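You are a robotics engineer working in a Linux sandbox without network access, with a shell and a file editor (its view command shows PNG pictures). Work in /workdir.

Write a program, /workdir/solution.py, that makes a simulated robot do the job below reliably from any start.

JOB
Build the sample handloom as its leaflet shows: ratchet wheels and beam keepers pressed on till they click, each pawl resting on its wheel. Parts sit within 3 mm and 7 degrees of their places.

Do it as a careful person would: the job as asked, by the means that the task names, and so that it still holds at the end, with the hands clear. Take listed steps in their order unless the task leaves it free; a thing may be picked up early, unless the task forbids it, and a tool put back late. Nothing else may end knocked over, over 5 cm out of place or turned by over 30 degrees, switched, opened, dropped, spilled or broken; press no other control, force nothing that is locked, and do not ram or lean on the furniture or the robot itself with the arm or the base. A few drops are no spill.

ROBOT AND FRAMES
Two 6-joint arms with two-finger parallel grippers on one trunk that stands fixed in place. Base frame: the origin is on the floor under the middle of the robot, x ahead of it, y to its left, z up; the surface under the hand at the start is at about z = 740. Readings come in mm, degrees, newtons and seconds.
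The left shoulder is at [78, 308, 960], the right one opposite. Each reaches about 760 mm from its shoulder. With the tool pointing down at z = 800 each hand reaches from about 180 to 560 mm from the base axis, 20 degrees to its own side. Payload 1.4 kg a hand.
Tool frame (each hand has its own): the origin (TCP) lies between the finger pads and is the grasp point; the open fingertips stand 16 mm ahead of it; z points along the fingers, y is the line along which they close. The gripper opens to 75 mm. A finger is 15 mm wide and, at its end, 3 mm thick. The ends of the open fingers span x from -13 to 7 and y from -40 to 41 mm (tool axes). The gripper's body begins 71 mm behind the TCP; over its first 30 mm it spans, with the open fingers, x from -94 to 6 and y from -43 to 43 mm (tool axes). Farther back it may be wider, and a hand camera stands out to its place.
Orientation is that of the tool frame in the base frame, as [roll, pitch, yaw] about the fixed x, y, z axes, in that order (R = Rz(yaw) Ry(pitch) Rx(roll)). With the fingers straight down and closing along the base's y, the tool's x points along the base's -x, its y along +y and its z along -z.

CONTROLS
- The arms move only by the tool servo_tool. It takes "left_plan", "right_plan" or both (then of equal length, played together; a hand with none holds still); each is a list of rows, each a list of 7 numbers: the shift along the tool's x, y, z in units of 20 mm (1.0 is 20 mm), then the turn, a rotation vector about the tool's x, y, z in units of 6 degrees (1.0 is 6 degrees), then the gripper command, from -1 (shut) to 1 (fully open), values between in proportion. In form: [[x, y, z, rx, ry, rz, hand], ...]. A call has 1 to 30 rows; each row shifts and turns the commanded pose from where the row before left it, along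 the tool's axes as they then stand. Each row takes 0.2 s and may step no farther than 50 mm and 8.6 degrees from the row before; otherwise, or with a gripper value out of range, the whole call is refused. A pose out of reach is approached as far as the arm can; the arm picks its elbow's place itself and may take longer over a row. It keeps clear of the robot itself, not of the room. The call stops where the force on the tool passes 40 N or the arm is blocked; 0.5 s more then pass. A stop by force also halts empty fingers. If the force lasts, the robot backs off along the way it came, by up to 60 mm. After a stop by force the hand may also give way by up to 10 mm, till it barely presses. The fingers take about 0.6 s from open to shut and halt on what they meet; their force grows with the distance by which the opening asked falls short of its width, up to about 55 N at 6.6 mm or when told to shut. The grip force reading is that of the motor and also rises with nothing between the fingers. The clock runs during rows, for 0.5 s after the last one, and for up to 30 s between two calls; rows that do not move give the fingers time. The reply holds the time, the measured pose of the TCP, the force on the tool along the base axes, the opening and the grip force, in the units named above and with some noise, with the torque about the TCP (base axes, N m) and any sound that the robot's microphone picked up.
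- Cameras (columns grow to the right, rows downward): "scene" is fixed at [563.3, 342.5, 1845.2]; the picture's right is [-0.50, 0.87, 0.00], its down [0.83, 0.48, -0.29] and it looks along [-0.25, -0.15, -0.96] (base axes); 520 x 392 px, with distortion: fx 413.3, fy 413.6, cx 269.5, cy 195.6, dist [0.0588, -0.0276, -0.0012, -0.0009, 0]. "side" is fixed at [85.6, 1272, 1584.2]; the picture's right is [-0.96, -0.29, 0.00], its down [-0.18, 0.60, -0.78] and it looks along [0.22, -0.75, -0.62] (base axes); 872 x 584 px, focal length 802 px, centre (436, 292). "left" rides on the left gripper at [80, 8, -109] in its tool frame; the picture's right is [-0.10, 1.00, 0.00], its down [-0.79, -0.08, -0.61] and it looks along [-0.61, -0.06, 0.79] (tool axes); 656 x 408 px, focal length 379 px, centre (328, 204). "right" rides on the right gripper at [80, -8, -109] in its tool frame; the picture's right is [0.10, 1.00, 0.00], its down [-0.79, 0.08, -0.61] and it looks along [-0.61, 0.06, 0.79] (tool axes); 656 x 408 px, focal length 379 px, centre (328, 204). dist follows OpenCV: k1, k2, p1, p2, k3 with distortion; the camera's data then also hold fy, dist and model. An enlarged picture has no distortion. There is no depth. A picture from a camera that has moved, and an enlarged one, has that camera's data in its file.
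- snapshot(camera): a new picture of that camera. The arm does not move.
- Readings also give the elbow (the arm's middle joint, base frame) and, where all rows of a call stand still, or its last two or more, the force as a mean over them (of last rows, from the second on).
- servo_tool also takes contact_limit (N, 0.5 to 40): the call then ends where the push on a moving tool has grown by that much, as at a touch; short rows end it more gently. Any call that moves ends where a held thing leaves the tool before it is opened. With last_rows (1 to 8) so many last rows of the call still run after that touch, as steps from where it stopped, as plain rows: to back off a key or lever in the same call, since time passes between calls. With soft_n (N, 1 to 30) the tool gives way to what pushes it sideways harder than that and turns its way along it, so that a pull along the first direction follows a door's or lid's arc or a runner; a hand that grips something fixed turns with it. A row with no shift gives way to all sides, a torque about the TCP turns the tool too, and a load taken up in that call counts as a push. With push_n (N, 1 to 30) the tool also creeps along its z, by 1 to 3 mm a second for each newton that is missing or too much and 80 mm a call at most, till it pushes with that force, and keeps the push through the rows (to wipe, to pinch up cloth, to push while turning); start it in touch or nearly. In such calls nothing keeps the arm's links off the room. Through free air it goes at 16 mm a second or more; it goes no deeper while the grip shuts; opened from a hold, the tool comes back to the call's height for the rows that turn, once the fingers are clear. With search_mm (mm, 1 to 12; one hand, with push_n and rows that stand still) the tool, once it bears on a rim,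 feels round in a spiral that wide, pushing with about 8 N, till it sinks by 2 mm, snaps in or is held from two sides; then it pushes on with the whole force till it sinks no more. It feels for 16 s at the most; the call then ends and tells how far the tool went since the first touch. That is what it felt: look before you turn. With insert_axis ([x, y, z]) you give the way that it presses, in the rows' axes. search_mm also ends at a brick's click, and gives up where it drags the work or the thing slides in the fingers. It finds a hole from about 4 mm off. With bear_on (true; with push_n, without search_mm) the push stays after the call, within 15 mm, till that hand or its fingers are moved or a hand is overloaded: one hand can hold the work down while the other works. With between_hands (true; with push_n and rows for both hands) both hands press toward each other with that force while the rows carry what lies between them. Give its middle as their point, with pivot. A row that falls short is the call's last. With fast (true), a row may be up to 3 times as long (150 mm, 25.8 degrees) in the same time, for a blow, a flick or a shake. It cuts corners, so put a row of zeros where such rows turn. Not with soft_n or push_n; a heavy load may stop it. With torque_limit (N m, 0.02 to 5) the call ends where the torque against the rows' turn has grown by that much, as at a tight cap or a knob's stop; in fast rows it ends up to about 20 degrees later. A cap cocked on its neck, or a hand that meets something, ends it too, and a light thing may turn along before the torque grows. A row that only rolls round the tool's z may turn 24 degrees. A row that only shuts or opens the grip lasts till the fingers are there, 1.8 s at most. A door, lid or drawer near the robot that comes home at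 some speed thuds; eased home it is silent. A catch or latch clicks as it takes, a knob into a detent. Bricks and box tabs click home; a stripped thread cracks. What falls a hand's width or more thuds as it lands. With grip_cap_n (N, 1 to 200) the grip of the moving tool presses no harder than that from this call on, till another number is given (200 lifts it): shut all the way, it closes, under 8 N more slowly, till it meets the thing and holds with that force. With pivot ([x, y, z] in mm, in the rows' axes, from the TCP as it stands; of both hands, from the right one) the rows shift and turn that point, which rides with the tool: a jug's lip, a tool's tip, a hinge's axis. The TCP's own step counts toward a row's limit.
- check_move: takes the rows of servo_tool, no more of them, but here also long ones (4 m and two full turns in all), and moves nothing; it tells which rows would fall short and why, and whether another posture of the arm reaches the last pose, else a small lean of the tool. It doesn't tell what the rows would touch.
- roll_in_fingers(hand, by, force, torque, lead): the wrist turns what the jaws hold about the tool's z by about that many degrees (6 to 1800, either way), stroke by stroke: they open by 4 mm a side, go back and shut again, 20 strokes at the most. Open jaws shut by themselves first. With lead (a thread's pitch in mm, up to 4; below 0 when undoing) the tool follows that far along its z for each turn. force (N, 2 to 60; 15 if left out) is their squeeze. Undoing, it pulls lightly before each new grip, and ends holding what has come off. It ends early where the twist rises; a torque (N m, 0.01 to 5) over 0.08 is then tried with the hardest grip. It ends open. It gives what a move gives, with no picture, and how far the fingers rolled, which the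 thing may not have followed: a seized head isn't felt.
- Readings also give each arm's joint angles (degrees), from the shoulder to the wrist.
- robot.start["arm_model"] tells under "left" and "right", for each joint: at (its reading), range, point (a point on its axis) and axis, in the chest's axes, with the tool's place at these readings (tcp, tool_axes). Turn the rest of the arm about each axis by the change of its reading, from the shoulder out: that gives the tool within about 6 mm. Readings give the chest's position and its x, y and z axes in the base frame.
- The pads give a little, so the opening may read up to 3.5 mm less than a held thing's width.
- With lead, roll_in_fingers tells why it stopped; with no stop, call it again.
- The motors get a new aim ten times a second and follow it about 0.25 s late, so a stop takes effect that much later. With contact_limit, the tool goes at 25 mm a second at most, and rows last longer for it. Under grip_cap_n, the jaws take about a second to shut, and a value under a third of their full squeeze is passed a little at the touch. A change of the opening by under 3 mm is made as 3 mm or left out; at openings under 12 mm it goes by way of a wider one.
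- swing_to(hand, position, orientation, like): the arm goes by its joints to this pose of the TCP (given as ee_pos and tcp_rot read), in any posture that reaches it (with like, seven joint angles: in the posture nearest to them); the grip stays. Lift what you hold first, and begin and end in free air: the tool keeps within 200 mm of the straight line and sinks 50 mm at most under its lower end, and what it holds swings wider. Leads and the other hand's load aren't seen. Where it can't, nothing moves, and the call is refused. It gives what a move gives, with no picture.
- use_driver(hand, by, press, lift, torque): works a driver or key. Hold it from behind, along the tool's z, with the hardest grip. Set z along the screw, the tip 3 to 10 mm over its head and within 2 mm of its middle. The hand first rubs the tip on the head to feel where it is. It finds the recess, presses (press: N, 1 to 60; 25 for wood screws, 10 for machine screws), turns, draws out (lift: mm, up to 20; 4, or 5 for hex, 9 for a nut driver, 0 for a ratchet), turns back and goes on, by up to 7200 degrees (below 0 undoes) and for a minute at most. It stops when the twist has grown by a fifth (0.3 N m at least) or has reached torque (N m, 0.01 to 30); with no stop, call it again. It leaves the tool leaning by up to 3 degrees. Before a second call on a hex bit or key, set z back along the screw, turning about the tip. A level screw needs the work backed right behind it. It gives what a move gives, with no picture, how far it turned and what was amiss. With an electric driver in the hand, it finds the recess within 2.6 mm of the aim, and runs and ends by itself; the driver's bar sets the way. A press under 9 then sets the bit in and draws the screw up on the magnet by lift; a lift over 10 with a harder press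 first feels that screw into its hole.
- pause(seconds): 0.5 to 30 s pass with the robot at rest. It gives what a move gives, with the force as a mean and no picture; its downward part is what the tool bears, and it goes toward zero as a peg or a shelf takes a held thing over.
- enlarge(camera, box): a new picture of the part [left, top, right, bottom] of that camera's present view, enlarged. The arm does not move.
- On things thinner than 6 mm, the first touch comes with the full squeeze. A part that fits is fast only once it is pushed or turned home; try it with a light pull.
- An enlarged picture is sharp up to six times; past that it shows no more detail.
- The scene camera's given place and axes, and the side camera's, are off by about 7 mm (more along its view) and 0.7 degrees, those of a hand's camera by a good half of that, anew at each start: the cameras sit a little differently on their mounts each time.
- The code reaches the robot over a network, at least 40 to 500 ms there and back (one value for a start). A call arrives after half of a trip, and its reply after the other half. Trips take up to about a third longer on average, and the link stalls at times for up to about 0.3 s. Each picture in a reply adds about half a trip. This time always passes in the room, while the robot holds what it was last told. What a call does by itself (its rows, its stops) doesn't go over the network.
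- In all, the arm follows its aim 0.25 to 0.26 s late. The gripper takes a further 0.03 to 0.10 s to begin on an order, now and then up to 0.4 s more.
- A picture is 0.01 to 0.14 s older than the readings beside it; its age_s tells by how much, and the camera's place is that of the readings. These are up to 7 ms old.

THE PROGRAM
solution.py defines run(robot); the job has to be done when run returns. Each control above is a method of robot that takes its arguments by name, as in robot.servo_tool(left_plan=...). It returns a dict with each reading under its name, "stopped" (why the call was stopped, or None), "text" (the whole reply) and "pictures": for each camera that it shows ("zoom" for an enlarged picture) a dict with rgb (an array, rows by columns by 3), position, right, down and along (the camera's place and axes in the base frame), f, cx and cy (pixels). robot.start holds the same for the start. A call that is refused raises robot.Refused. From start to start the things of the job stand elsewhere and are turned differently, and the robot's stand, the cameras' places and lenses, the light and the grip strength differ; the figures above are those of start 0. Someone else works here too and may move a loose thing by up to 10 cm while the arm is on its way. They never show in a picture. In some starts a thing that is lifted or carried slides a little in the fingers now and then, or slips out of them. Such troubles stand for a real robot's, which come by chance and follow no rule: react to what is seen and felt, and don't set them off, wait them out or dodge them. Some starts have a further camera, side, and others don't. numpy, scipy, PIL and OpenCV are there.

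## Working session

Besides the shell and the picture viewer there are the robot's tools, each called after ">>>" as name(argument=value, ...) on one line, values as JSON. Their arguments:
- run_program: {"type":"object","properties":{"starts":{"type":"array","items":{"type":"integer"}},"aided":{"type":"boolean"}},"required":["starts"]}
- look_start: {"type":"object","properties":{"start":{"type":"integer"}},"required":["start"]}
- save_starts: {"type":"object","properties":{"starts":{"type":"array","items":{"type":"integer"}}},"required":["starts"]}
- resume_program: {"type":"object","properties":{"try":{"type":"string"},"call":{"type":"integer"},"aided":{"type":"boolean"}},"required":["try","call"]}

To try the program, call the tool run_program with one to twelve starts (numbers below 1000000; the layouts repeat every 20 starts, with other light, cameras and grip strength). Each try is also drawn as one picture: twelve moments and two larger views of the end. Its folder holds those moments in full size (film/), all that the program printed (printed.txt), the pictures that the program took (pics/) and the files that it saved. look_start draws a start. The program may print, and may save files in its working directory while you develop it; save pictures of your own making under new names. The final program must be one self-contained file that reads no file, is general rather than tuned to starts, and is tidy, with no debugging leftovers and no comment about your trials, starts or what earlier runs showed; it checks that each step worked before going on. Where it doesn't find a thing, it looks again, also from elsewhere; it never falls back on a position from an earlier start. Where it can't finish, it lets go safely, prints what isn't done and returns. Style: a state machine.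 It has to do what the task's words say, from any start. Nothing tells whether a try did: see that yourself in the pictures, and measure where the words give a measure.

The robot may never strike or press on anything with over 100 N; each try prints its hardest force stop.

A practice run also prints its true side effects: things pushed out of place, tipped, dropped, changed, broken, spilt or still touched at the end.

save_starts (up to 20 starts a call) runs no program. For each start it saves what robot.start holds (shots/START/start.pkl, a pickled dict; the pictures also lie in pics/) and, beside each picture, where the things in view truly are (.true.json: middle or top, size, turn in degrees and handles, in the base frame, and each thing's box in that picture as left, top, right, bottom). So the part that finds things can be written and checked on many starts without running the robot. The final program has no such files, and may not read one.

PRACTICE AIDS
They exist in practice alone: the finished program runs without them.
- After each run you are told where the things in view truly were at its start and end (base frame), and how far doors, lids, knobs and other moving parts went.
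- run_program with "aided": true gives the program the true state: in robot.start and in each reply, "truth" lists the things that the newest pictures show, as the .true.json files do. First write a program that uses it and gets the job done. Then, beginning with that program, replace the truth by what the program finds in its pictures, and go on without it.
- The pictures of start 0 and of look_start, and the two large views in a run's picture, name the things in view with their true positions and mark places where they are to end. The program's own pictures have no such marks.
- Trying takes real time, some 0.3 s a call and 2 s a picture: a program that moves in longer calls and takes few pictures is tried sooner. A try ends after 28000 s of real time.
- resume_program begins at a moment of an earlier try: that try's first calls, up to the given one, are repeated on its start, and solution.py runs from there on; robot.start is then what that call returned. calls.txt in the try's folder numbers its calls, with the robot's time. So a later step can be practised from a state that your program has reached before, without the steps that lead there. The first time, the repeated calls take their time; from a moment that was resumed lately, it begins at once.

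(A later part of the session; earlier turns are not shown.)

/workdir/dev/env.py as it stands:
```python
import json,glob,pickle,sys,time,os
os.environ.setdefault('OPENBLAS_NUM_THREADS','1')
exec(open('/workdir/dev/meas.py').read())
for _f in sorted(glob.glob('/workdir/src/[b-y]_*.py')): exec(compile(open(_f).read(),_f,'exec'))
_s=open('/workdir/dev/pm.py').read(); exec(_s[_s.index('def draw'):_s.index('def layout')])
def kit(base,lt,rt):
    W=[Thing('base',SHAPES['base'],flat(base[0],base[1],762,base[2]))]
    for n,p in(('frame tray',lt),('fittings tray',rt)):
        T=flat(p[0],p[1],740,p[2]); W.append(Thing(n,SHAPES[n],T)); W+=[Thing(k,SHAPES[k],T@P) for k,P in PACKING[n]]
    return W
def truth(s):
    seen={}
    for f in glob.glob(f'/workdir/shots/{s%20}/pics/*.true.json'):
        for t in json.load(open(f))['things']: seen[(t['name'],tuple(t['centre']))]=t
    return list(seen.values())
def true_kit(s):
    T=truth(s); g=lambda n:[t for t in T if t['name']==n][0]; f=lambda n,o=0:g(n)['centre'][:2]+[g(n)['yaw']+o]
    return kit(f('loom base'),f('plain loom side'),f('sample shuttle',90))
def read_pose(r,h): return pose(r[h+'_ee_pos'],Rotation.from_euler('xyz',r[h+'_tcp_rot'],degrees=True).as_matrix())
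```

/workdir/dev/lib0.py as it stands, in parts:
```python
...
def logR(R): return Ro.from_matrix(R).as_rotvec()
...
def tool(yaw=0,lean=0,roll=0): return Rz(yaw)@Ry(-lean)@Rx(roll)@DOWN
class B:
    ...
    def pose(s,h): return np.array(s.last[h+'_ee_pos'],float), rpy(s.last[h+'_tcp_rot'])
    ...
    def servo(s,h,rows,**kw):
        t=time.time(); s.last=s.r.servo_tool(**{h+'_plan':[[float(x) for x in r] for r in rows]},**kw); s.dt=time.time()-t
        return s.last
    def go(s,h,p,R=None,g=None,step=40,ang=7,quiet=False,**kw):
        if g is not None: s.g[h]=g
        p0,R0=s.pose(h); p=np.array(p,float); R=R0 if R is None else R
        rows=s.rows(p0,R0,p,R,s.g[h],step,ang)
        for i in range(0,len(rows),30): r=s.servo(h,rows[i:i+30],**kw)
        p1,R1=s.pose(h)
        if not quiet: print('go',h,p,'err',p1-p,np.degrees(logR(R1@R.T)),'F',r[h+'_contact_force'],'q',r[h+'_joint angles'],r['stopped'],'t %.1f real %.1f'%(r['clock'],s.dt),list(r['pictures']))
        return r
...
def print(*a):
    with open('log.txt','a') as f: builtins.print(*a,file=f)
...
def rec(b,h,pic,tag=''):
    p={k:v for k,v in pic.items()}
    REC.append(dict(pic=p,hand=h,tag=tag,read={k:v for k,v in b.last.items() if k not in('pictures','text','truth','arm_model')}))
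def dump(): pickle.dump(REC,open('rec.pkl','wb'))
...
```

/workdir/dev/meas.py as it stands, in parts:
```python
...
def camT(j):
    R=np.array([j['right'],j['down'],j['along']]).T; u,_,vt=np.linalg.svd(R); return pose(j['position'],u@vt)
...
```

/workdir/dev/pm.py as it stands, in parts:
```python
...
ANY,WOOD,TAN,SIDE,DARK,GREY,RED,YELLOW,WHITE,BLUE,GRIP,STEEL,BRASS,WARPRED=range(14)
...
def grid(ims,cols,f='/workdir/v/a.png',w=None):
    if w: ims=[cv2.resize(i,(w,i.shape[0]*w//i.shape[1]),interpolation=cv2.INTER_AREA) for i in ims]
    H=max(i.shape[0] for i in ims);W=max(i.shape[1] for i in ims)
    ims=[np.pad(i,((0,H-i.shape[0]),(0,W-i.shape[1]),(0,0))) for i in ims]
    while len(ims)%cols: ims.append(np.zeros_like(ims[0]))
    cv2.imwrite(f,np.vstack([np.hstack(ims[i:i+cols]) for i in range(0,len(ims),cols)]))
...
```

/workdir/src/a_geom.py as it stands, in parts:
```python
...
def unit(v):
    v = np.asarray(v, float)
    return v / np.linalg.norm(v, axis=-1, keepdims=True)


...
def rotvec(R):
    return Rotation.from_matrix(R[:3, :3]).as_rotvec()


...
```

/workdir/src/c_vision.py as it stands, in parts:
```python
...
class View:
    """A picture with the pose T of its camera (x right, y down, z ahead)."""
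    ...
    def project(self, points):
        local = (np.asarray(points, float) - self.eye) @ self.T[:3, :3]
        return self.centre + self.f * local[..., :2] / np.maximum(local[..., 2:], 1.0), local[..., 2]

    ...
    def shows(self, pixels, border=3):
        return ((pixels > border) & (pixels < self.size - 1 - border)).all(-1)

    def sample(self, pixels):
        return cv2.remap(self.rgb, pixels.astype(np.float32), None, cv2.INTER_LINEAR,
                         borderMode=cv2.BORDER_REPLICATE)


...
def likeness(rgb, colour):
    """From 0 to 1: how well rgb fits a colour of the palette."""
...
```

View /workdir/v/a.png

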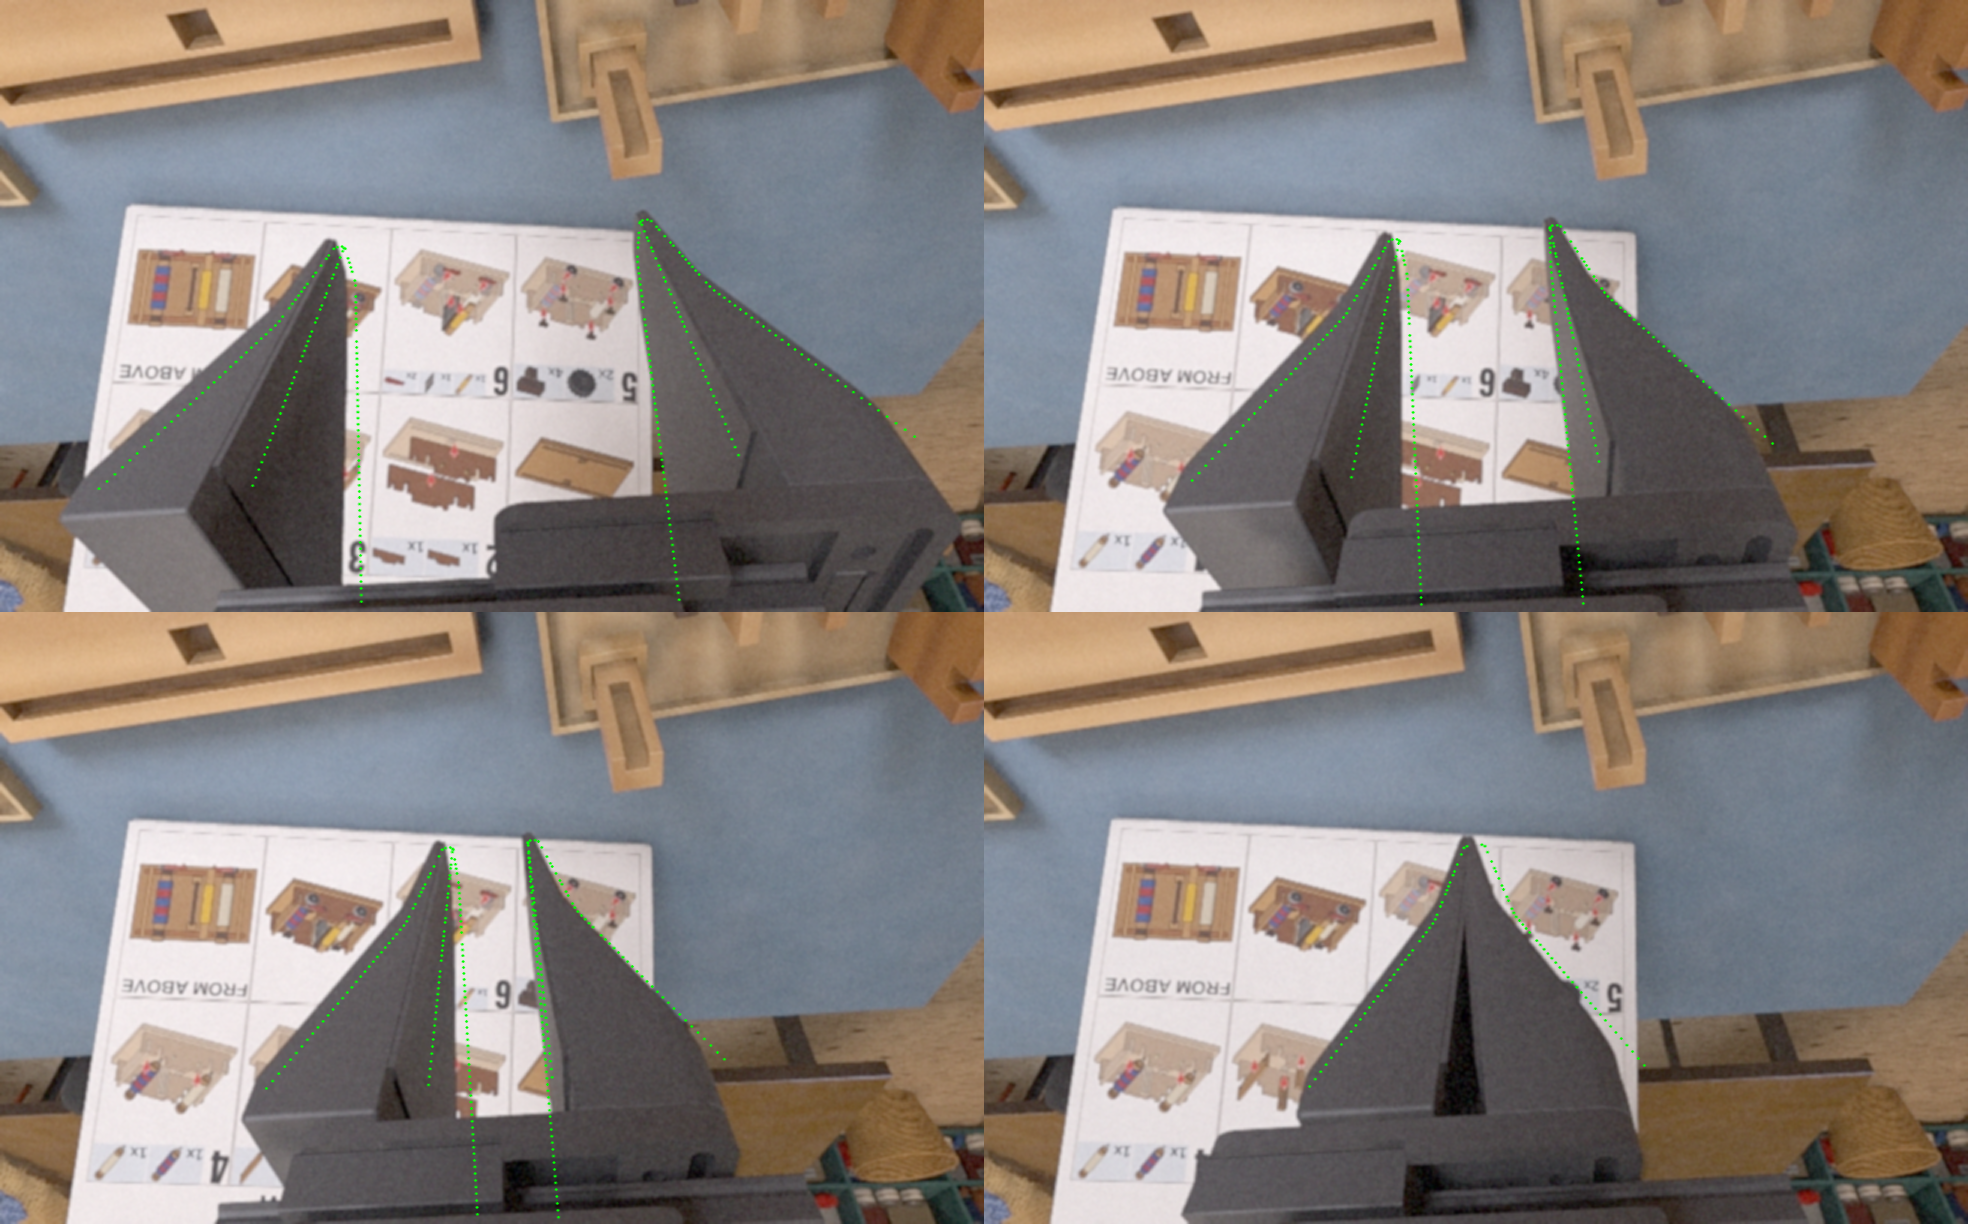

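```bash
cd /workdir; cat dev/pm.py; cat > dev/t.py <<'EOF'
exec(open('dev/env.py').read())
ims=[]
for h in('left','right'):
  for s in range(6):
    S=pickle.load(open(f'shots/{s}/start.pkl','rb')); p=S['pictures'][h]
    im=(255*(p['rgb'][:,:,::-1]/255)**.6).astype(np.uint8); ims.append(im)
    print(h,s,p['f'],p['cx'],p['cy'],p['rgb'].shape,(inv(read_pose(S,h))@camT(p))[:3,3],S[h+'_opening'],p.get('dist'))
grid(ims,3)
EOF
python3 dev/t.py
```

```text
# parametric models for measuring
ANY,WOOD,TAN,SIDE,DARK,GREY,RED,YELLOW,WHITE,BLUE,GRIP,STEEL,BRASS,WARPRED=range(14)
PALETTE=np.zeros((14,6))
D0=dict(gy=85,gw=6.5,gl=145.5,gd=14,sy=64,sx=12.5,sw=10.5,sd=14,
 sh=80,rx=128,rw=5.5,rz=62,bx=86,bw=6.5,bz=48,tx=60,n0=-47,n1=-23,nz=97,px=42,pz=88,pr=4,
 rn=85,rnw=6.5,rnz=18, pg=5.5,pd=8,pgz=35, hs=10,ht=12,hb=12,
 b_stub=-110,b_j=-95,b_body=78,b_k0=93,b_k1=107,b_r=15,b_kr=17,b_jr=6,b_sr=4,b_y=60,b_cr=16.5,b_wr=19.5,
 sh_w=11,sh_h=4,sh_y=53,wr=22,wr0=20,wh=14,whr=4.5,pw0=7.5,pw1=5,pl=51,ptip=55,phr=4.4,kh=13,ks=5.5,ksy=5.5,
 lx=160,l0=-250,l1=36,lt=5,lh=16,lf=6,lcx=45,lcw=8,lch=22,lc0=-196,lc1=20,lpx=122,lpy=-210,lpw=19,lpv=17,lph=28,
 r_x=159,r0=-128,r1=148,rt=5,rh=16,rf=6,kr_x=123,kr_y=-98,kr_w=13,kr_h=26,cr_x=85,cr_w=4,cr_0=27,cr_1=131,cr_h=38)
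def models(d):
    g=type('D',(),d); M={}
    def slab(xs,ys,top,z0,col):
        return [box(xs[i:i+2],ys[j:j+2],(z0,top(sum(xs[i:i+2])/2,sum(ys[j:j+2])/2)),col) for i in range(len(xs)-1) for j in range(len(ys)-1)]
    S=[box((-160,160),(-105,105),(-22,-g.gd),WOOD),box((-160,160),(-g.sy+g.sw,g.sy-g.sw),(-g.gd,0),WOOD)]
    for s in(-1,1):
        S+=[box((-160,160),(s*(g.gy+g.gw),s*105),(-g.gd,0),WOOD),box((-160,160),(s*(g.sy+g.sw),s*(g.gy-g.gw)),(-g.gd,0),WOOD)]
        for t in(-1,1):
            S+=[box((t*g.gl,t*160),(s*(g.gy-g.gw),s*(g.gy+g.gw)),(-g.gd,0),WOOD),box((t*g.sx,t*160),(s*(g.sy-g.sw),s*(g.sy+g.sw)),(-g.gd,0),WOOD)]
    M['base']=Shape(S)
    xs=[-145,-g.rx-g.rw,-g.rx+g.rw,-g.bx-g.bw,-g.bx+g.bw,-g.tx,g.n0,g.n1,g.tx,g.bx-g.bw,g.bx+g.bw,g.rx-g.rw,g.rx+g.rw,145]
    zs=[g.sh,g.rz,g.sh,g.bz,g.sh,105,g.nz,105,g.sh,g.bz,g.sh,g.rz,g.sh]
    S=[box(xs[i:i+2],(-6,6),(0,z),SIDE) for i,z in enumerate(zs)]
    M['plain']=Shape(S); M['pinned']=Shape(S+[rod((s*g.px,0,g.pz),Y,(-26,-6),g.pr,BRASS) for s in(-1,1)])
    xs=[-103,-g.rn-g.rnw,-g.rn+g.rnw,g.rn-g.rnw,g.rn+g.rnw,103]
    M['rail']=Shape([box(xs[i:i+2],(-5,5),(g.rnz*(i%2),44),WOOD) for i in range(5)])
    M['post']=Shape([box((-12,12),(-10,10),(0,g.pgz),WOOD),box((-12,12),(-10,10-g.pd),(g.pgz,110),WOOD)]+[box((s*g.pg,s*12),(10-g.pd,10),(g.pgz,110),WOOD) for s in(-1,1)])
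    M['heddle']=Shape([box((-61.5,61.5),(-5,5),(0,g.hb),DARK),box((-61.5,61.5),(-5,5),(90-g.ht,90),DARK),box((-55,55),(-1,1),(5,85),STEEL,False)]+[box((s*61.5,s*(61.5-g.hs)),(-5,5),(g.hb,90-g.ht),DARK) for s in(-1,1)])
    O=(0,0,0)
    core=[rod(O,X,(g.b_stub,g.b_j),g.b_sr,STEEL),rod(O,X,(g.b_j,g.b_k0),g.b_jr,WOOD),rod(O,X,(-g.b_body,g.b_body),g.b_r,WOOD),rod(O,X,(g.b_k0,g.b_k1),g.b_kr,WOOD)]
    M['cloth']=Shape(core+[rod(O,X,(-g.b_y,g.b_y),g.b_cr,WHITE)])
    M['warp']=Shape(core+[rod(O,X,(g.b_y*(k*.4-1),g.b_y*(k*.4-.6)),g.b_wr,(BLUE,WARPRED)[k%2]) for k in range(5)],holes=[])
    M['shuttle']=Shape([box((-100,100),(-g.sh_w,g.sh_w),(-g.sh_h,g.sh_h),WOOD),box((-g.sh_y,g.sh_y),(-13.5,13.5),(-9.5,9.5),YELLOW)])
    M['wheel']=Shape([rod(O,Z,(0,g.wh),g.wr-1,GREY)],holes=[((0,0,z),Z,g.whr) for z in(0,g.wh)])
    M['pawl']=Shape([rod(O,Z,(0,10),9,RED),Solid([(x,y,z) for x,y in((4,g.pw0),(4,-g.pw0),(g.pl,g.pw1),(g.pl,-g.pw1),(g.ptip,0)) for z in(0,10)],RED)],holes=[((0,0,z),Z,g.phr) for z in(0,10)],spacing=1.5)
    M['keeper']=Shape([box((-15,15),(-7.5,7.5),(29-g.kh,29),DARK),box((-g.ks,g.ks),(-g.ksy,g.ksy),(0,29-g.kh),DARK)],spacing=1.0)
    def tray(x,y0,y1,t,h,f):
        return [box((-x,x),(y0,y1),(0,f),TAN),box((-x,x),(y0,y0+t),(f,h),TAN),box((-x,x),(y1-t,y1),(f,h),TAN)]+[box((s*x,s*(x-t)),(y0+t,y1-t),(f,h),TAN) for s in(-1,1)]
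    S=tray(g.lx,g.l0,g.l1,g.lt,g.lh,g.lf)
    for s in(-1,1):
        S+=[box((s*g.lcx-g.lcw,s*g.lcx+g.lcw),(g.lc0,g.lc1),(g.lf,g.lch),TAN),box((s*g.lpx-g.lpv,s*g.lpx+g.lpv),(g.lpy-g.lpw,g.lpy+g.lpw),(g.lf,g.lph),TAN)]
    M['ltray']=Shape(S,spacing=3)
    S=tray(g.r_x,g.r0,g.r1,g.rt,g.rh,g.rf)+[box((-g.kr_x,g.kr_x),(g.kr_y-g.kr_w,g.kr_y+g.kr_w),(g.rf,g.kr_h),TAN)]
    for s in(-1,1):
        S+=[box((s*g.cr_x-g.cr_w,s*g.cr_x+g.cr_w),ys,(g.rf,g.cr_h),TAN) for ys in((g.cr_0,41),(55,105),(119,g.cr_1))]
    M['rtray']=Shape(S,spacing=3)
    return M
def finger(s,spacing=1.5):
    def cut(d,t): return [(x,s*y,16-d) for x in(6,-5.5-0.86*d) for y in(0,t)]
    return Shape([Solid(cut(0,2.5)+cut(30,8.5),GRIP),Solid(cut(30,8.5)+cut(72,27),GRIP),box((-96,6),(0,s*27),(-71,-54),GRIP)],spacing=spacing,fringe=2.0)
def draw(view,things,scene=None,fit=None,k=1):
    im=np.ascontiguousarray(view.rgb[:,:,::-1].astype(np.uint8)); im=cv2.resize(im,None,fx=k,fy=k,interpolation=cv2.INTER_CUBIC)
    if fit is None: ms=[Marks(view,t,scene or things,2000) for t in things]
    else: ms=[m for m in fit.marks if m.view is view]
    for m in ms:
        for i,p in enumerate(m.pixels):
            ok=fit is None or m.trust[i]>.55
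            cv2.circle(im,tuple(int(round(c*16)) for c in (p+.5)*k-.5),12,(0,255,0) if ok else (0,0,255),-1,cv2.LINE_AA,4)
    return im
def grid(ims,cols,f='/workdir/v/a.png',w=None):
    if w: ims=[cv2.resize(i,(w,i.shape[0]*w//i.shape[1]),interpolation=cv2.INTER_AREA) for i in ims]
    H=max(i.shape[0] for i in ims);W=max(i.shape[1] for i in ims)
    ims=[np.pad(i,((0,H-i.shape[0]),(0,W-i.shape[1]),(0,0))) for i in ims]
    while len(ims)%cols: ims.append(np.zeros_like(ims[0]))
    cv2.imwrite(f,np.vstack([np.hstack(ims[i:i+cols]) for i in range(0,len(ims),cols)]))
def layout(M,base,lt,rt):
    # lt: plain side (x,y,yaw); rt: shuttle (x,y,yaw)
    L=flat(lt[0],lt[1],740,lt[2]); R=flat(rt[0],rt[1],740,rt[2]); T=[]
    add=lambda n,P:T.append(Thing(n,M[n],P))
    add('base',flat(base[0],base[1],762,base[2])); add('ltray',L); add('plain',L@flat(0,0,9)); add('pinned',L@flat(0,-44,9))
    add('rail',L@flat(0,-102,9)); add('rail',L@flat(0,-144,9)); add('heddle',L@flat(0,-186,9))
    add('post',L@flat(-122,-210,9,90)); add('post',L@flat(122,-210,9,90))
    add('rtray',R); add('shuttle',R@flat(0,0,15.5)); add('warp',R@flat(0,48,32)); add('cloth',R@flat(0,112,32))
    for x in(-114,-44): add('wheel',R@flat(x,-50,6))
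    for x in(10,88): add('pawl',R@flat(x,-50,6))
    for x in(-105,-35,35,105): add('keeper',R@flat(x,-98,10))
    return T
left 0 379.4 328.0 204.0 (408, 656, 3) [  79.1     7.5  -108.89] 75.0 None
left 1 379.4 328.0 204.0 (408, 656, 3) [  80.59    8.26 -109.1 ] 75.0 None
left 2 379.4 328.0 204.0 (408, 656, 3) [  81.48    7.64 -109.24] 75.0 None
left 3 379.4 328.0 204.0 (408, 656, 3) [  79.09    7.24 -109.09] 74.9 None
left 4 379.4 328.0 204.0 (408, 656, 3) [  78.71    7.2  -109.03] 75.1 None
left 5 379.4 328.0 204.0 (408, 656, 3) [  81.38    7.47 -108.87] 75.1 None
right 0 379.4 328.0 204.0 (408, 656, 3) [  79.13   -8.14 -109.64] 75.0 None
right 1 379.4 328.0 204.0 (408, 656, 3) [  79.99   -7.27 -109.55] 75.0 None
right 2 379.4 328.0 204.0 (408, 656, 3) [  80.92   -7.34 -109.95] 75.0 None
right 3 379.4 328.0 204.0 (408, 656, 3) [  79.96   -8.33 -109.49] 74.9 None
right 4 379.4 328.0 204.0 (408, 656, 3) [  79.69   -8.82 -109.29] 75.1 None
right 5 379.4 328.0 204.0 (408, 656, 3) [  80.59   -7.75 -109.67] 75.1 None
```

View /workdir/v/a.png

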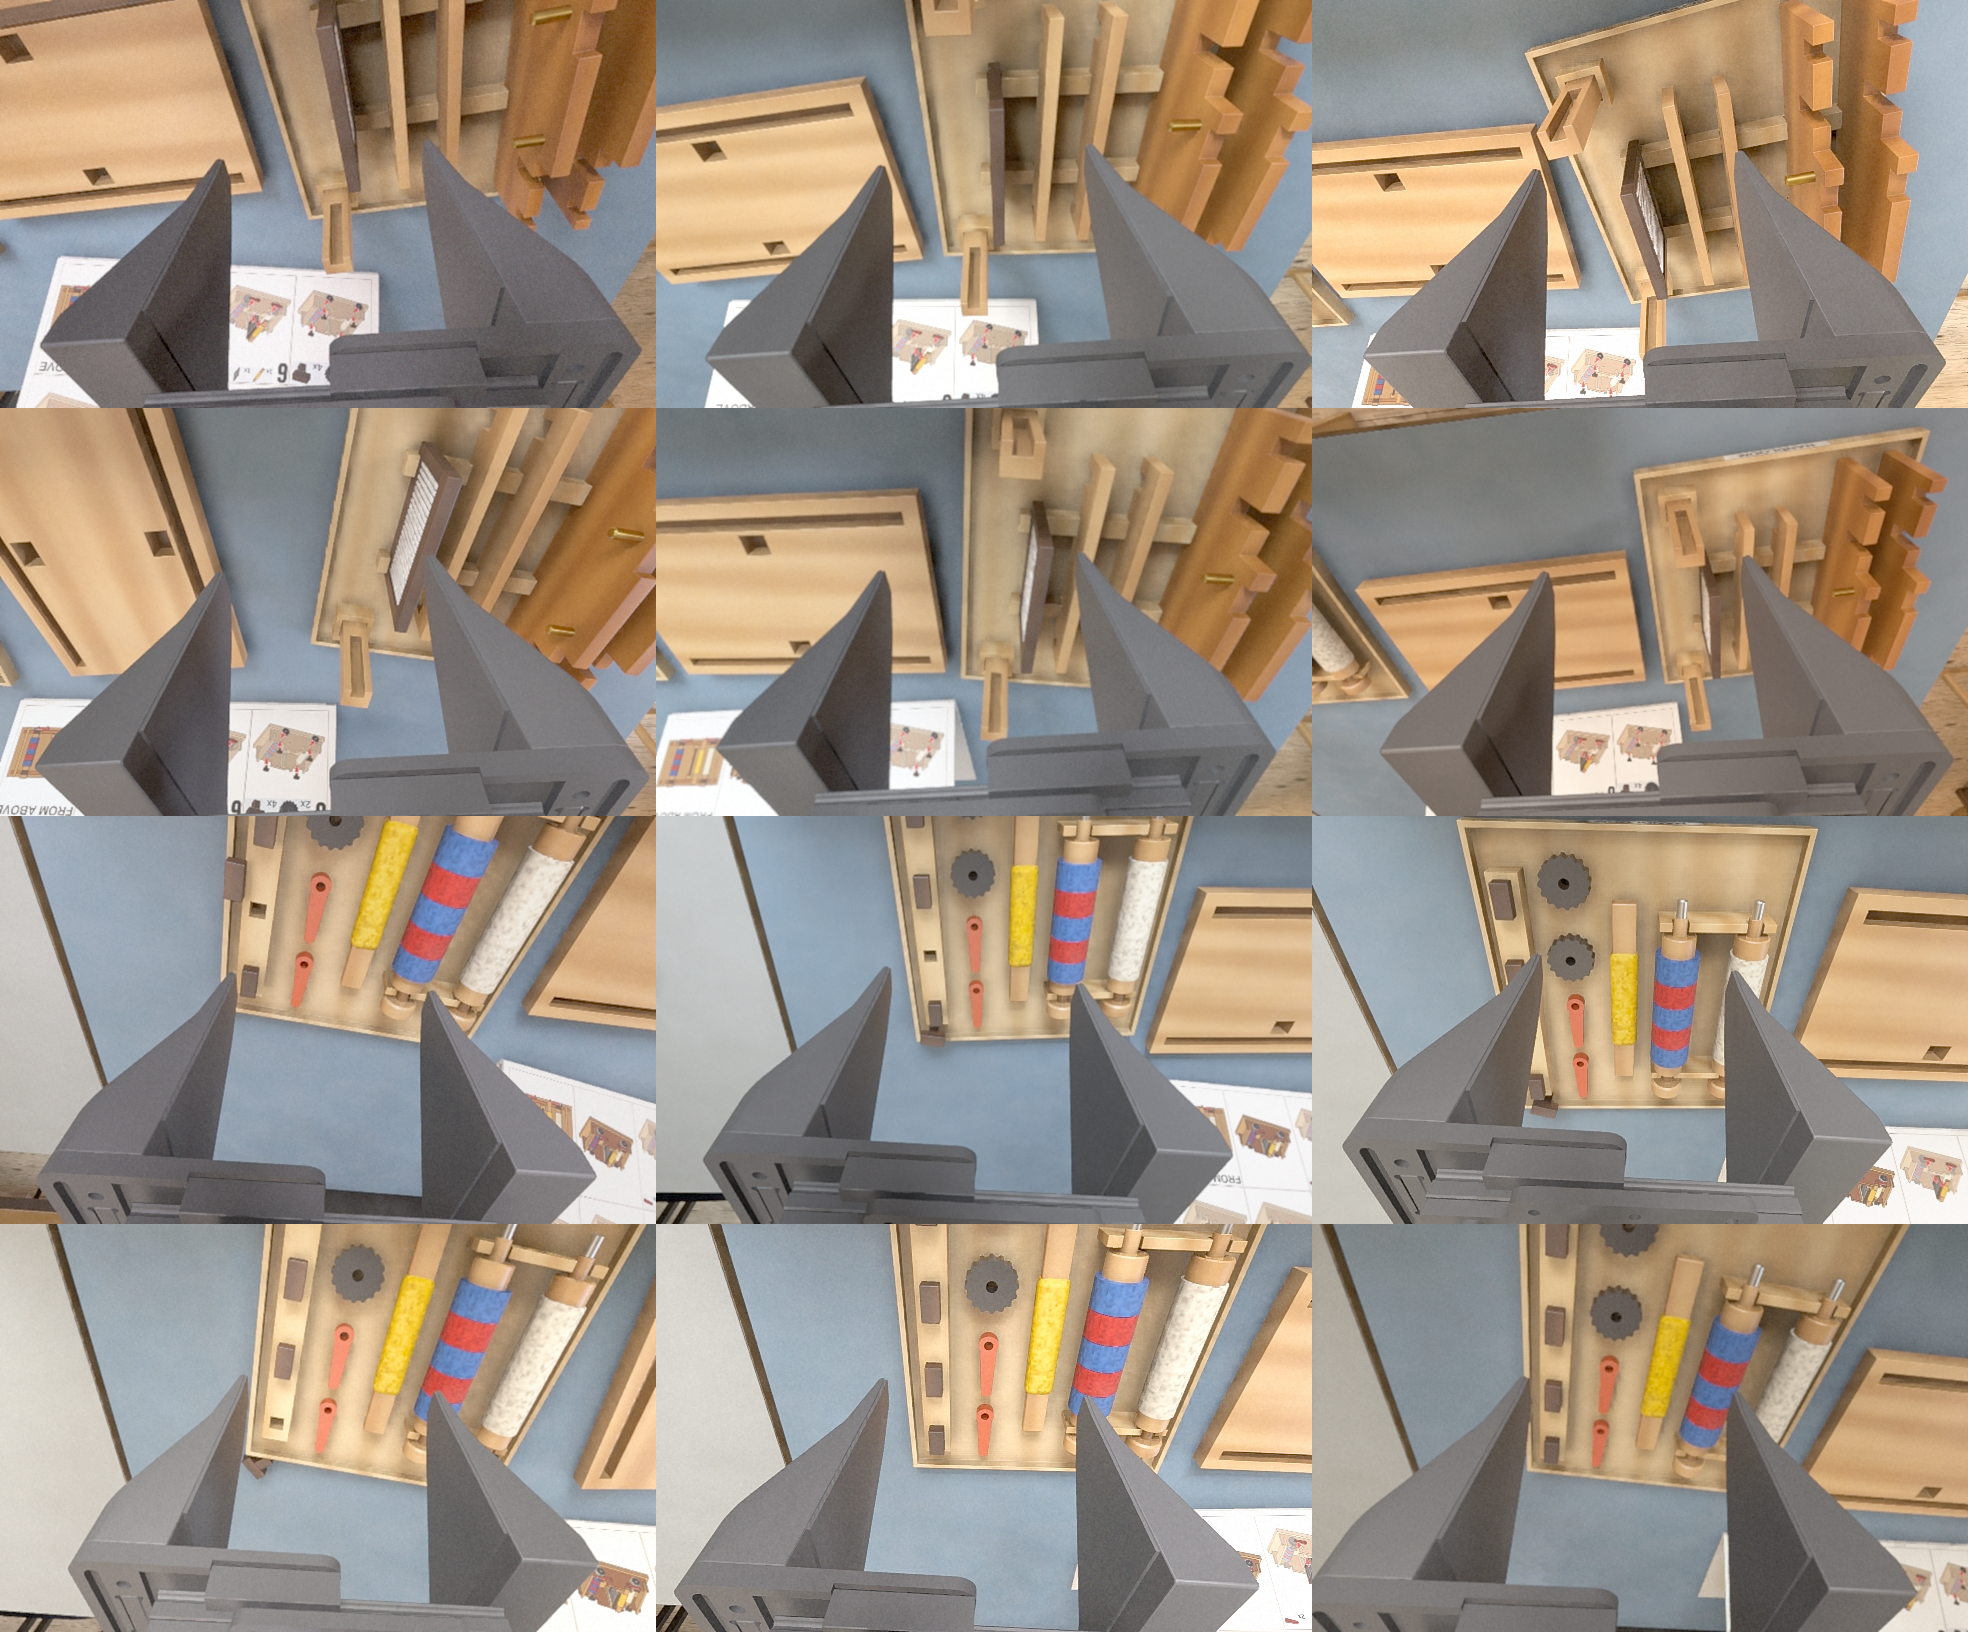

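```bash
cd /workdir; cat > dev/fing.py <<'EOF'
exec(open('dev/env.py').read())
data=[]; Ms={'left':[],'right':[]}
for s in range(20):
    S=pickle.load(open(f'shots/{s}/start.pkl','rb'))
    for h in Ms:
        Ms[h].append(inv(read_pose(S,h))@camT(S['pictures'][h])); data.append((len(data),h,S['pictures'][h],S[h+'_opening']))
for r in pickle.load(open('runs/006_start0/rec.pkl','rb')):
    if r['tag']=='fingers': data.append((0,'left',r['pic'],r['read']['left_opening']))
M={h:pose(np.mean([m[:3,3] for m in Ms[h]],0),Rotation.from_matrix([m[:3,:3] for m in Ms[h]]).mean().as_matrix()) for h in Ms}
np.set_printoptions(precision=4); print(M,[np.degrees(rotvec(M[h])) for h in M]); np.set_printoptions(precision=2)
zs=np.array([14,5,-5,-15,-25,-35.])
# params: outer y(6), rear x(6), toe, tip z, inner0, front x
p0=np.r_[2.5,4.5,6.5,9,14,19, -5.5-0.86*(16-zs), 0.025,16,0,6]
def pts(p,o):
    P=[];T=[]
    for s in(-1,1):
        out=np.c_[np.full(6,p[15]),s*(o/2+p[:6]),zs]; rear=np.c_[p[6:12],s*(o/2+p[14]+p[12]*(16-zs)),zs]
        fr=np.c_[np.full(6,p[15]),s*(o/2+p[14]+p[12]*(16-zs)),zs]
        for L,use in((out,1),(rear,o>30 or (o>15 and s<0)),(fr,o<5)):
            if not use: continue
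            for i in range(1 if L is fr else 0,5):
                for f in np.linspace(.1,.9,5): P.append(L[i]+(L[i+1]-L[i])*f); T.append(unit(L[i+1]-L[i]))
        P+= [np.array([p[15]-1,s*(o/2+1.2),p[13]])]*3; T+=[Y]*3
    return np.array(P),np.array(T)
V=[View(d[2],M[d[1]]) for d in data]
x=np.zeros((40,6)); p=p0.copy()
def proj(k,p,xx):
    V[k].T=M[data[k][1]]@pose(xx[:3],rot(np.radians(xx[3:]))); P,T=pts(p,data[k][3]); u=V[k].project(P)[0]
    t=unit(V[k].project(P+.1*T)[0]-u); return u,t[:,::-1]*[-1,1]
for it,(reach,sig) in enumerate([(26,12),(20,8),(14,5),(10,3),(6,1.5),(5,1),(4,.7),(4,.5),(4,.5)]):
    A=[];b=[];res=[]
    for k,d in enumerate(data):
        u,n=proj(k,p,x[d[0]]); st=np.arange(-reach,reach+1)
        rgb=V[k].sample(u[:,None]+st[:,None]*n[:,None]); c=np.linalg.norm(rgb[:,2:]-rgb[:,:-2],axis=2)
        grey=likeness(rgb,GREY)*(rgb.mean(2)<130)
        w=c[:,1:-1]*np.maximum(grey[:,:-4],grey[:,4:])*(c[:,1:-1]>=c[:,:-2])*(c[:,1:-1]>=c[:,2:]); j=np.minimum(w,40).__mul__(np.exp(-.5*(st[2:-2]/reach)**2)).argmax(1); i=np.arange(len(j))
        l,m,r=c[i,j],c[i,j+1],c[i,j+2]; off=st[j+2]+.5*(l-r)/np.minimum(l-2*m+r,-1e-3)
        wt=(w[i,j]>8)*V[k].shows(u,8)/(1+(off/(2*sig))**2)/sig; res+=list(off[wt>0])
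        J=np.zeros((len(u),240+len(p)))
        for a in range(6): J[:,d[0]*6+a]=((proj(k,p,x[d[0]]+np.eye(6)[a]*.01)[0]-u)*n).sum(1)/.01
        for a in range(len(p)): J[:,240+a]=((proj(k,p+np.eye(len(p))[a]*.001,x[d[0]])[0]-u)*n).sum(1)/.001
        A.append(J*wt[:,None]/2); b.append(off*wt/2)
    pr=1/np.r_[np.tile([2.5]*3+[.3]*3,40),[3]*12,.02,.3,.3,.3]
    A.append(np.diag(pr)); b.append(-pr*np.r_[x.ravel(),p-p0])
    s=np.linalg.lstsq(np.vstack(A),np.concatenate(b),rcond=None)[0]; x+=s[:240].reshape(40,6); p+=s[240:]
    print(it,np.median(np.abs(res)),p)
print(x.mean(0),x.std(0)); print(x[:2])
ims=[]
for k in(3,8,41,43):
    u,n=proj(k,p,x[data[k][0]]); im=cv2.resize((255*(data[k][2]['rgb'][:,:,::-1]/255)**.6).astype(np.uint8),None,fx=1.5,fy=1.5)
    for q in u: cv2.circle(im,tuple(int(c*16) for c in (q+.5)*1.5-.5),16,(0,255,0),-1,cv2.LINE_AA,4)
    ims.append(im)
grid(ims,2)
EOF
python3 dev/fing.py
```

```text
{'left': array([[  -0.0974,   -0.7871,   -0.6091,   79.9728],
       [   0.9952,   -0.0772,   -0.0594,    7.5473],
       [  -0.0003,   -0.612 ,    0.7908, -109.0394],
       [   0.    ,    0.    ,    0.    ,    1.    ]]), 'right': array([[   0.0975,   -0.7872,   -0.609 ,   80.1626],
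       [   0.9952,    0.0772,    0.0597,   -7.9769],
       [   0.    ,   -0.6119,    0.7909, -109.4961],
       [   0.    ,    0.    ,    0.    ,    1.    ]])} [array([-28.454 , -31.3473,  91.7651]), array([-30.5553, -27.7088,  81.0972])]
0 4.412671804428101 [  1.91   4.05   5.93   8.84  13.39  18.44  -6.22 -15.11 -24.12 -32.18 -40.   -48.3    0.03  15.99   0.03   5.96]
1 1.9950691889971495 [  2.16   4.08   5.8    8.64  13.22  17.48  -6.49 -15.51 -24.29 -32.11 -39.74 -47.78   0.03  16.03  -0.     6.04]
2 1.1609297394752502 [  2.29   4.16   5.81   8.45  12.88  17.06  -6.47 -15.72 -24.2  -31.86 -39.48 -47.34   0.03  16.05  -0.07   6.13]
3 0.7031494379043579 [  2.36   4.2    5.81   8.28  12.7   16.87  -6.23 -15.64 -24.03 -31.52 -39.09 -46.99   0.03  16.02  -0.17   6.19]
4 0.37541311979293823 [  2.41   4.12   5.74   8.15  12.57  16.73  -5.82 -15.48 -23.91 -31.46 -39.07 -47.07   0.03  15.95  -0.27   6.22]
5 0.19506467133760452 [  2.45   4.13   5.75   8.13  12.55  16.7   -5.18 -15.12 -23.7  -31.37 -39.09 -47.15   0.03  15.94  -0.36   6.2 ]
6 0.15390202403068542 [  2.54   4.2    5.82   8.19  12.59  16.75  -4.73 -14.84 -23.6  -31.39 -39.25 -47.39   0.04  15.89  -0.38   6.15]
7 0.13727054744958878 [  2.62   4.27   5.9    8.25  12.64  16.8   -4.27 -14.58 -23.57 -31.52 -39.57 -47.83   0.04  15.78  -0.41   6.1 ]
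8 0.12335491925477982 [  2.66   4.32   5.95   8.29  12.69  16.84  -4.08 -14.5  -23.6  -31.63 -39.78 -48.11   0.04  15.74  -0.42   6.07]
[ 0.23  0.64 -0.55 -0.    0.02  0.03] [1.91 1.86 4.06 0.15 0.11 0.2 ]
[[ 1.83  3.51  1.99  0.09  0.02  0.1 ]
 [-1.28 -1.81 -3.32  0.08 -0.04 -0.34]]
```

View /workdir/v/a.png

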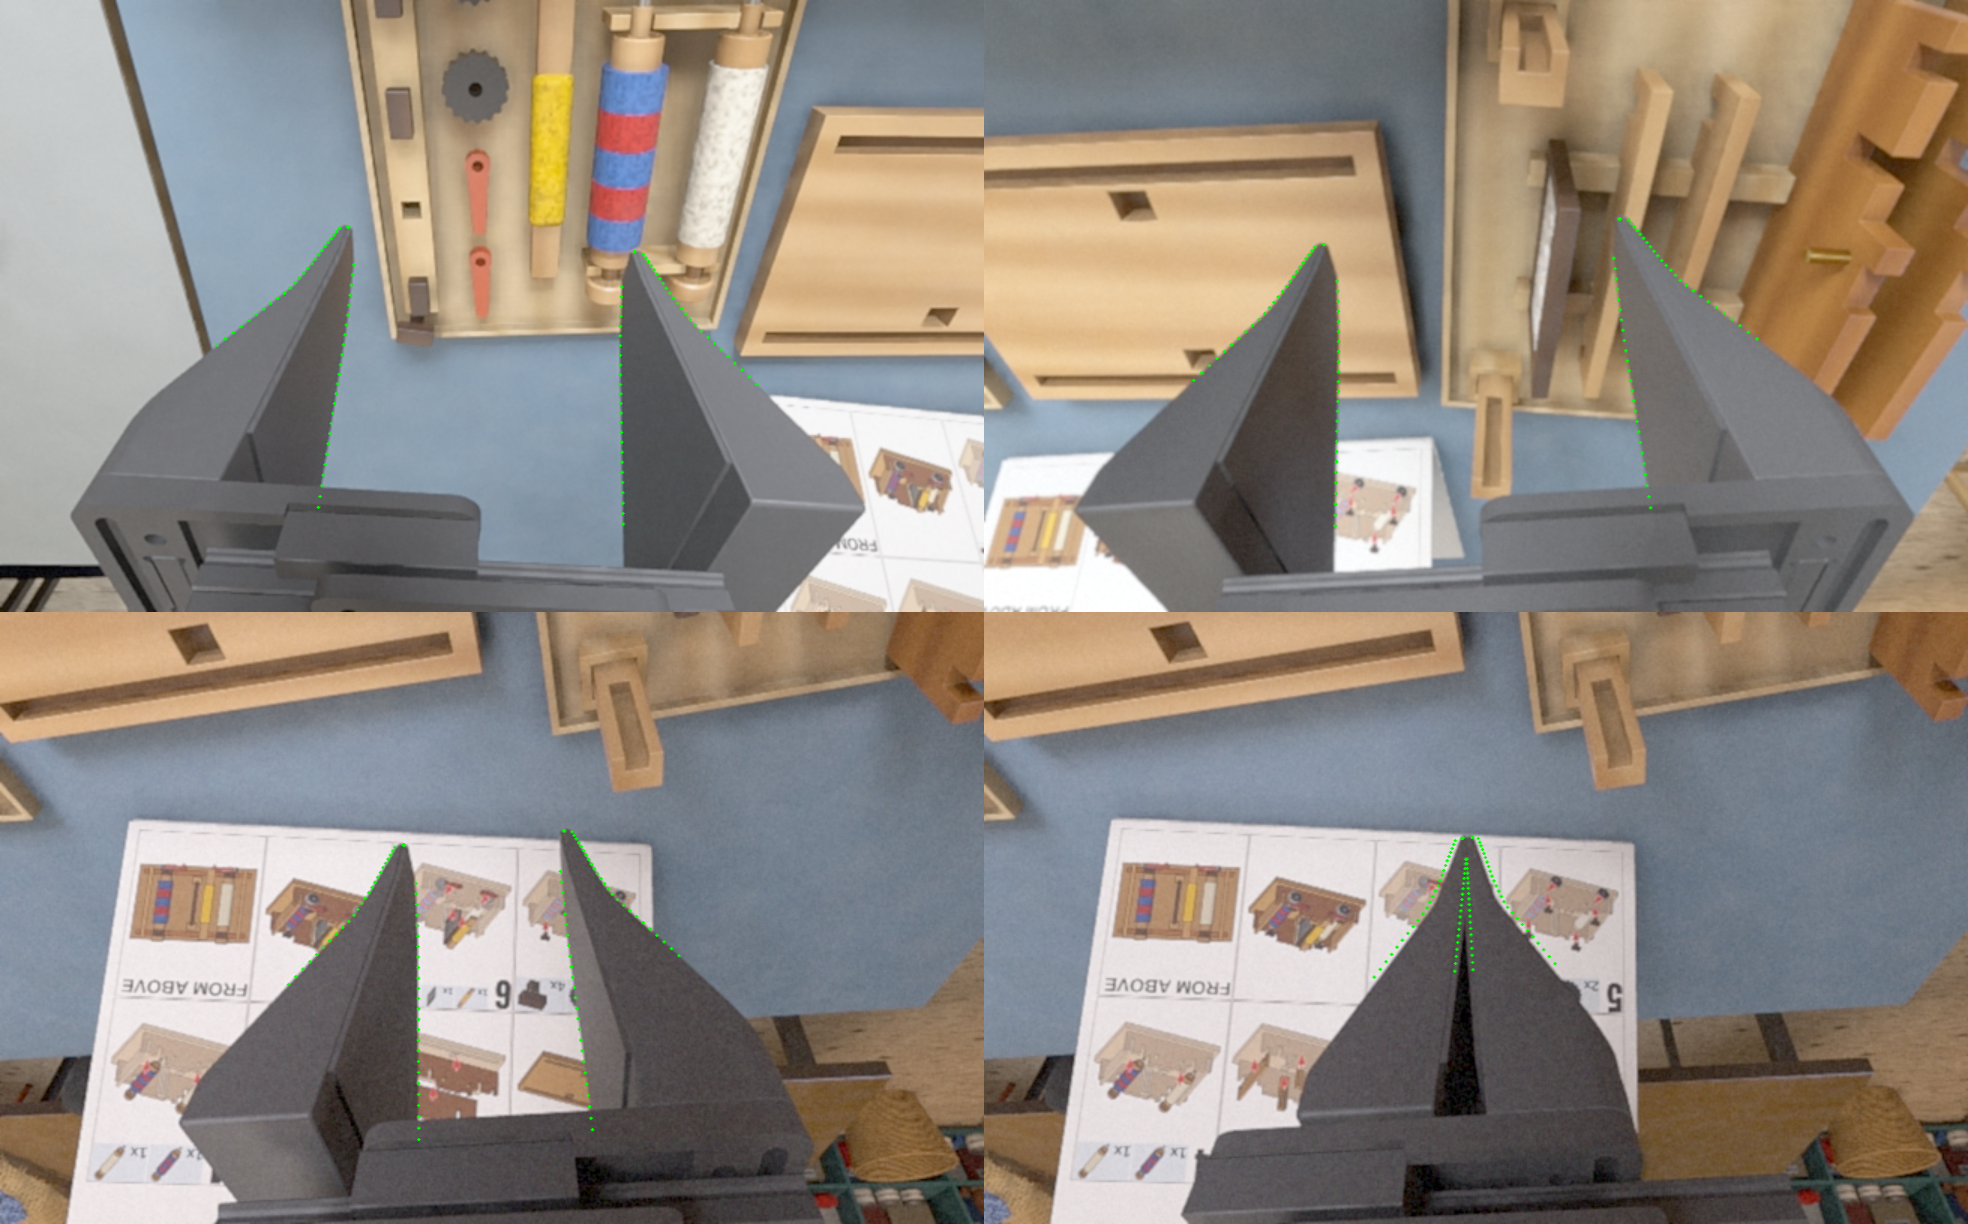

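```bash
cd /workdir; cat > dev/e5.py <<'EOF'
def run(robot):
    b=B(robot); h='left'
    b.go('right',[250,-450,1100],tool(-30,20))
    P=np.array([400,190,800.]); R=tool(0,0)
    b.go(h,P+[0,0,130],R); b.go(h,P,R,-1); b.go(h,P,R)
    def step(d,n=1,pic=False,**kw):
        p0,R0=b.pose(h); d=np.array(d,float)
        r=b.servo(h,[list(R0.T@d[:3]/20/n)+list(R0.T@d[3:]/6/n)+[-1]]*n,**kw); p1,R1=b.pose(h)
        print('step',d,'->',p1-P,np.degrees(logR(R1@R.T)),'F',r[h+'_contact_force'],'t',r['clock'],r['stopped'])
        if pic: rec(b,h,robot.snapshot(camera=h)['pictures'][h],str(d))
    for ax,s in((0,.5),(1,.5),(2,.5),(5,.2),(3,.2)):
        for sg,n in((1,6),(-1,10),(1,4)):
            for i in range(n): step(np.eye(6)[ax]*s*sg,pic=ax<2)
    for i in range(3): step([0,0,0,0,0,0])
    for i in range(3): step([0,0,8,0,0,0],2); step([0,0,-8,0,0,0],2,pic=True)
    step([0,0,-40,0,0,0],10,contact_limit=6); print(b.last['text'])
    for i in range(2): step([0,0,0,0,0,0],3)
    for i in range(10): step([0,0,-1,0,0,0])
    for i in range(12): step([0,0,1,0,0,0])
    step([0,0,0,0,0,0],10,push_n=10); print(b.last['text'])
    step([0,0,0,0,0,0],3)
    step([0,0,10,0,0,0],2)
    step([0,0,-20,0,0,0],20,contact_limit=3); print(b.last['text'])
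    step([0,0,0,0,0,0],10,push_n=15,search_mm=3); print(b.last['text'])
    step([0,0,40,0,0,0],2)
    dump()
EOF
cat dev/lib0.py dev/e5.py > solution.py
```

```text
(no output)
```

>>> run_program(starts=[0])

```text
start 0: the program ran to its end; ended at 141 s after 187 calls; force stops 0; side effects: none; picture: runs/007_start0/film.png
truly, at the start (base frame, mm): loom base middle [345.0, 172.0, 751.0], turned -89.0 degrees; pinned loom side middle [328.0, 560.0, 801.0], turned 3.0 degrees; cross rail middle [330.0, 512.0, 771.0], turned 3.0 degrees; cloth beam middle [358.0, -59.0, 772.0], turned -93.0 degrees; pawl middle [380.0, -223.0, 751.0], turned -3.0 degrees; heddle post middle [215.0, 397.0, 804.0], turned -87.0 degrees; plain loom side middle [325.0, 614.0, 801.0], turned 3.0 degrees; cross rail middle [333.0, 470.0, 771.0], turned 3.0 degrees; warp beam middle [355.0, -123.0, 772.0], turned -93.0 degrees; pawl middle [458.0, -227.0, 751.0], turned -3.0 degrees; heddle post middle [459.0, 411.0, 804.0], turned -87.0 degrees; heddle middle [335.0, 428.0, 794.0], turned 3.0 degrees; sample shuttle middle [352.0, -171.0, 755.0], turned -93.0 degrees; beam keeper middle [201.0, -278.0, 760.0], turned 171.0 degrees; beam keeper middle [312.0, -267.0, 764.0], turned -3.0 degrees; beam keeper middle [356.0, -289.0, 765.0], turned -3.0 degrees
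truly, at the end (base frame, mm): loom base middle [345.0, 172.0, 751.0], turned -89.0 degrees; pinned loom side middle [328.0, 560.0, 801.0], turned 3.0 degrees; cross rail middle [330.0, 512.0, 771.0], turned 3.0 degrees; cloth beam middle [358.0, -59.0, 772.0], turned -93.0 degrees; pawl middle [380.0, -223.0, 751.0], turned -3.0 degrees; heddle post middle [215.0, 397.0, 804.0], turned -87.0 degrees; plain loom side middle [325.0, 614.0, 801.0], turned 3.0 degrees; cross rail middle [333.0, 470.0, 771.0], turned 3.0 degrees; warp beam middle [355.0, -123.0, 772.0], turned -93.0 degrees; pawl middle [458.0, -227.0, 751.0], turned -3.0 degrees; heddle post middle [459.0, 411.0, 804.0], turned -87.0 degrees; heddle middle [335.0, 428.0, 794.0], turned 3.0 degrees; sample shuttle middle [352.0, -171.0, 755.0], turned -93.0 degrees; beam keeper middle [201.0, -278.0, 760.0], turned 171.0 degrees; beam keeper middle [312.0, -267.0, 764.0], turned -3.0 degrees; beam keeper middle [356.0, -289.0, 765.0], turned -3.0 degrees
```

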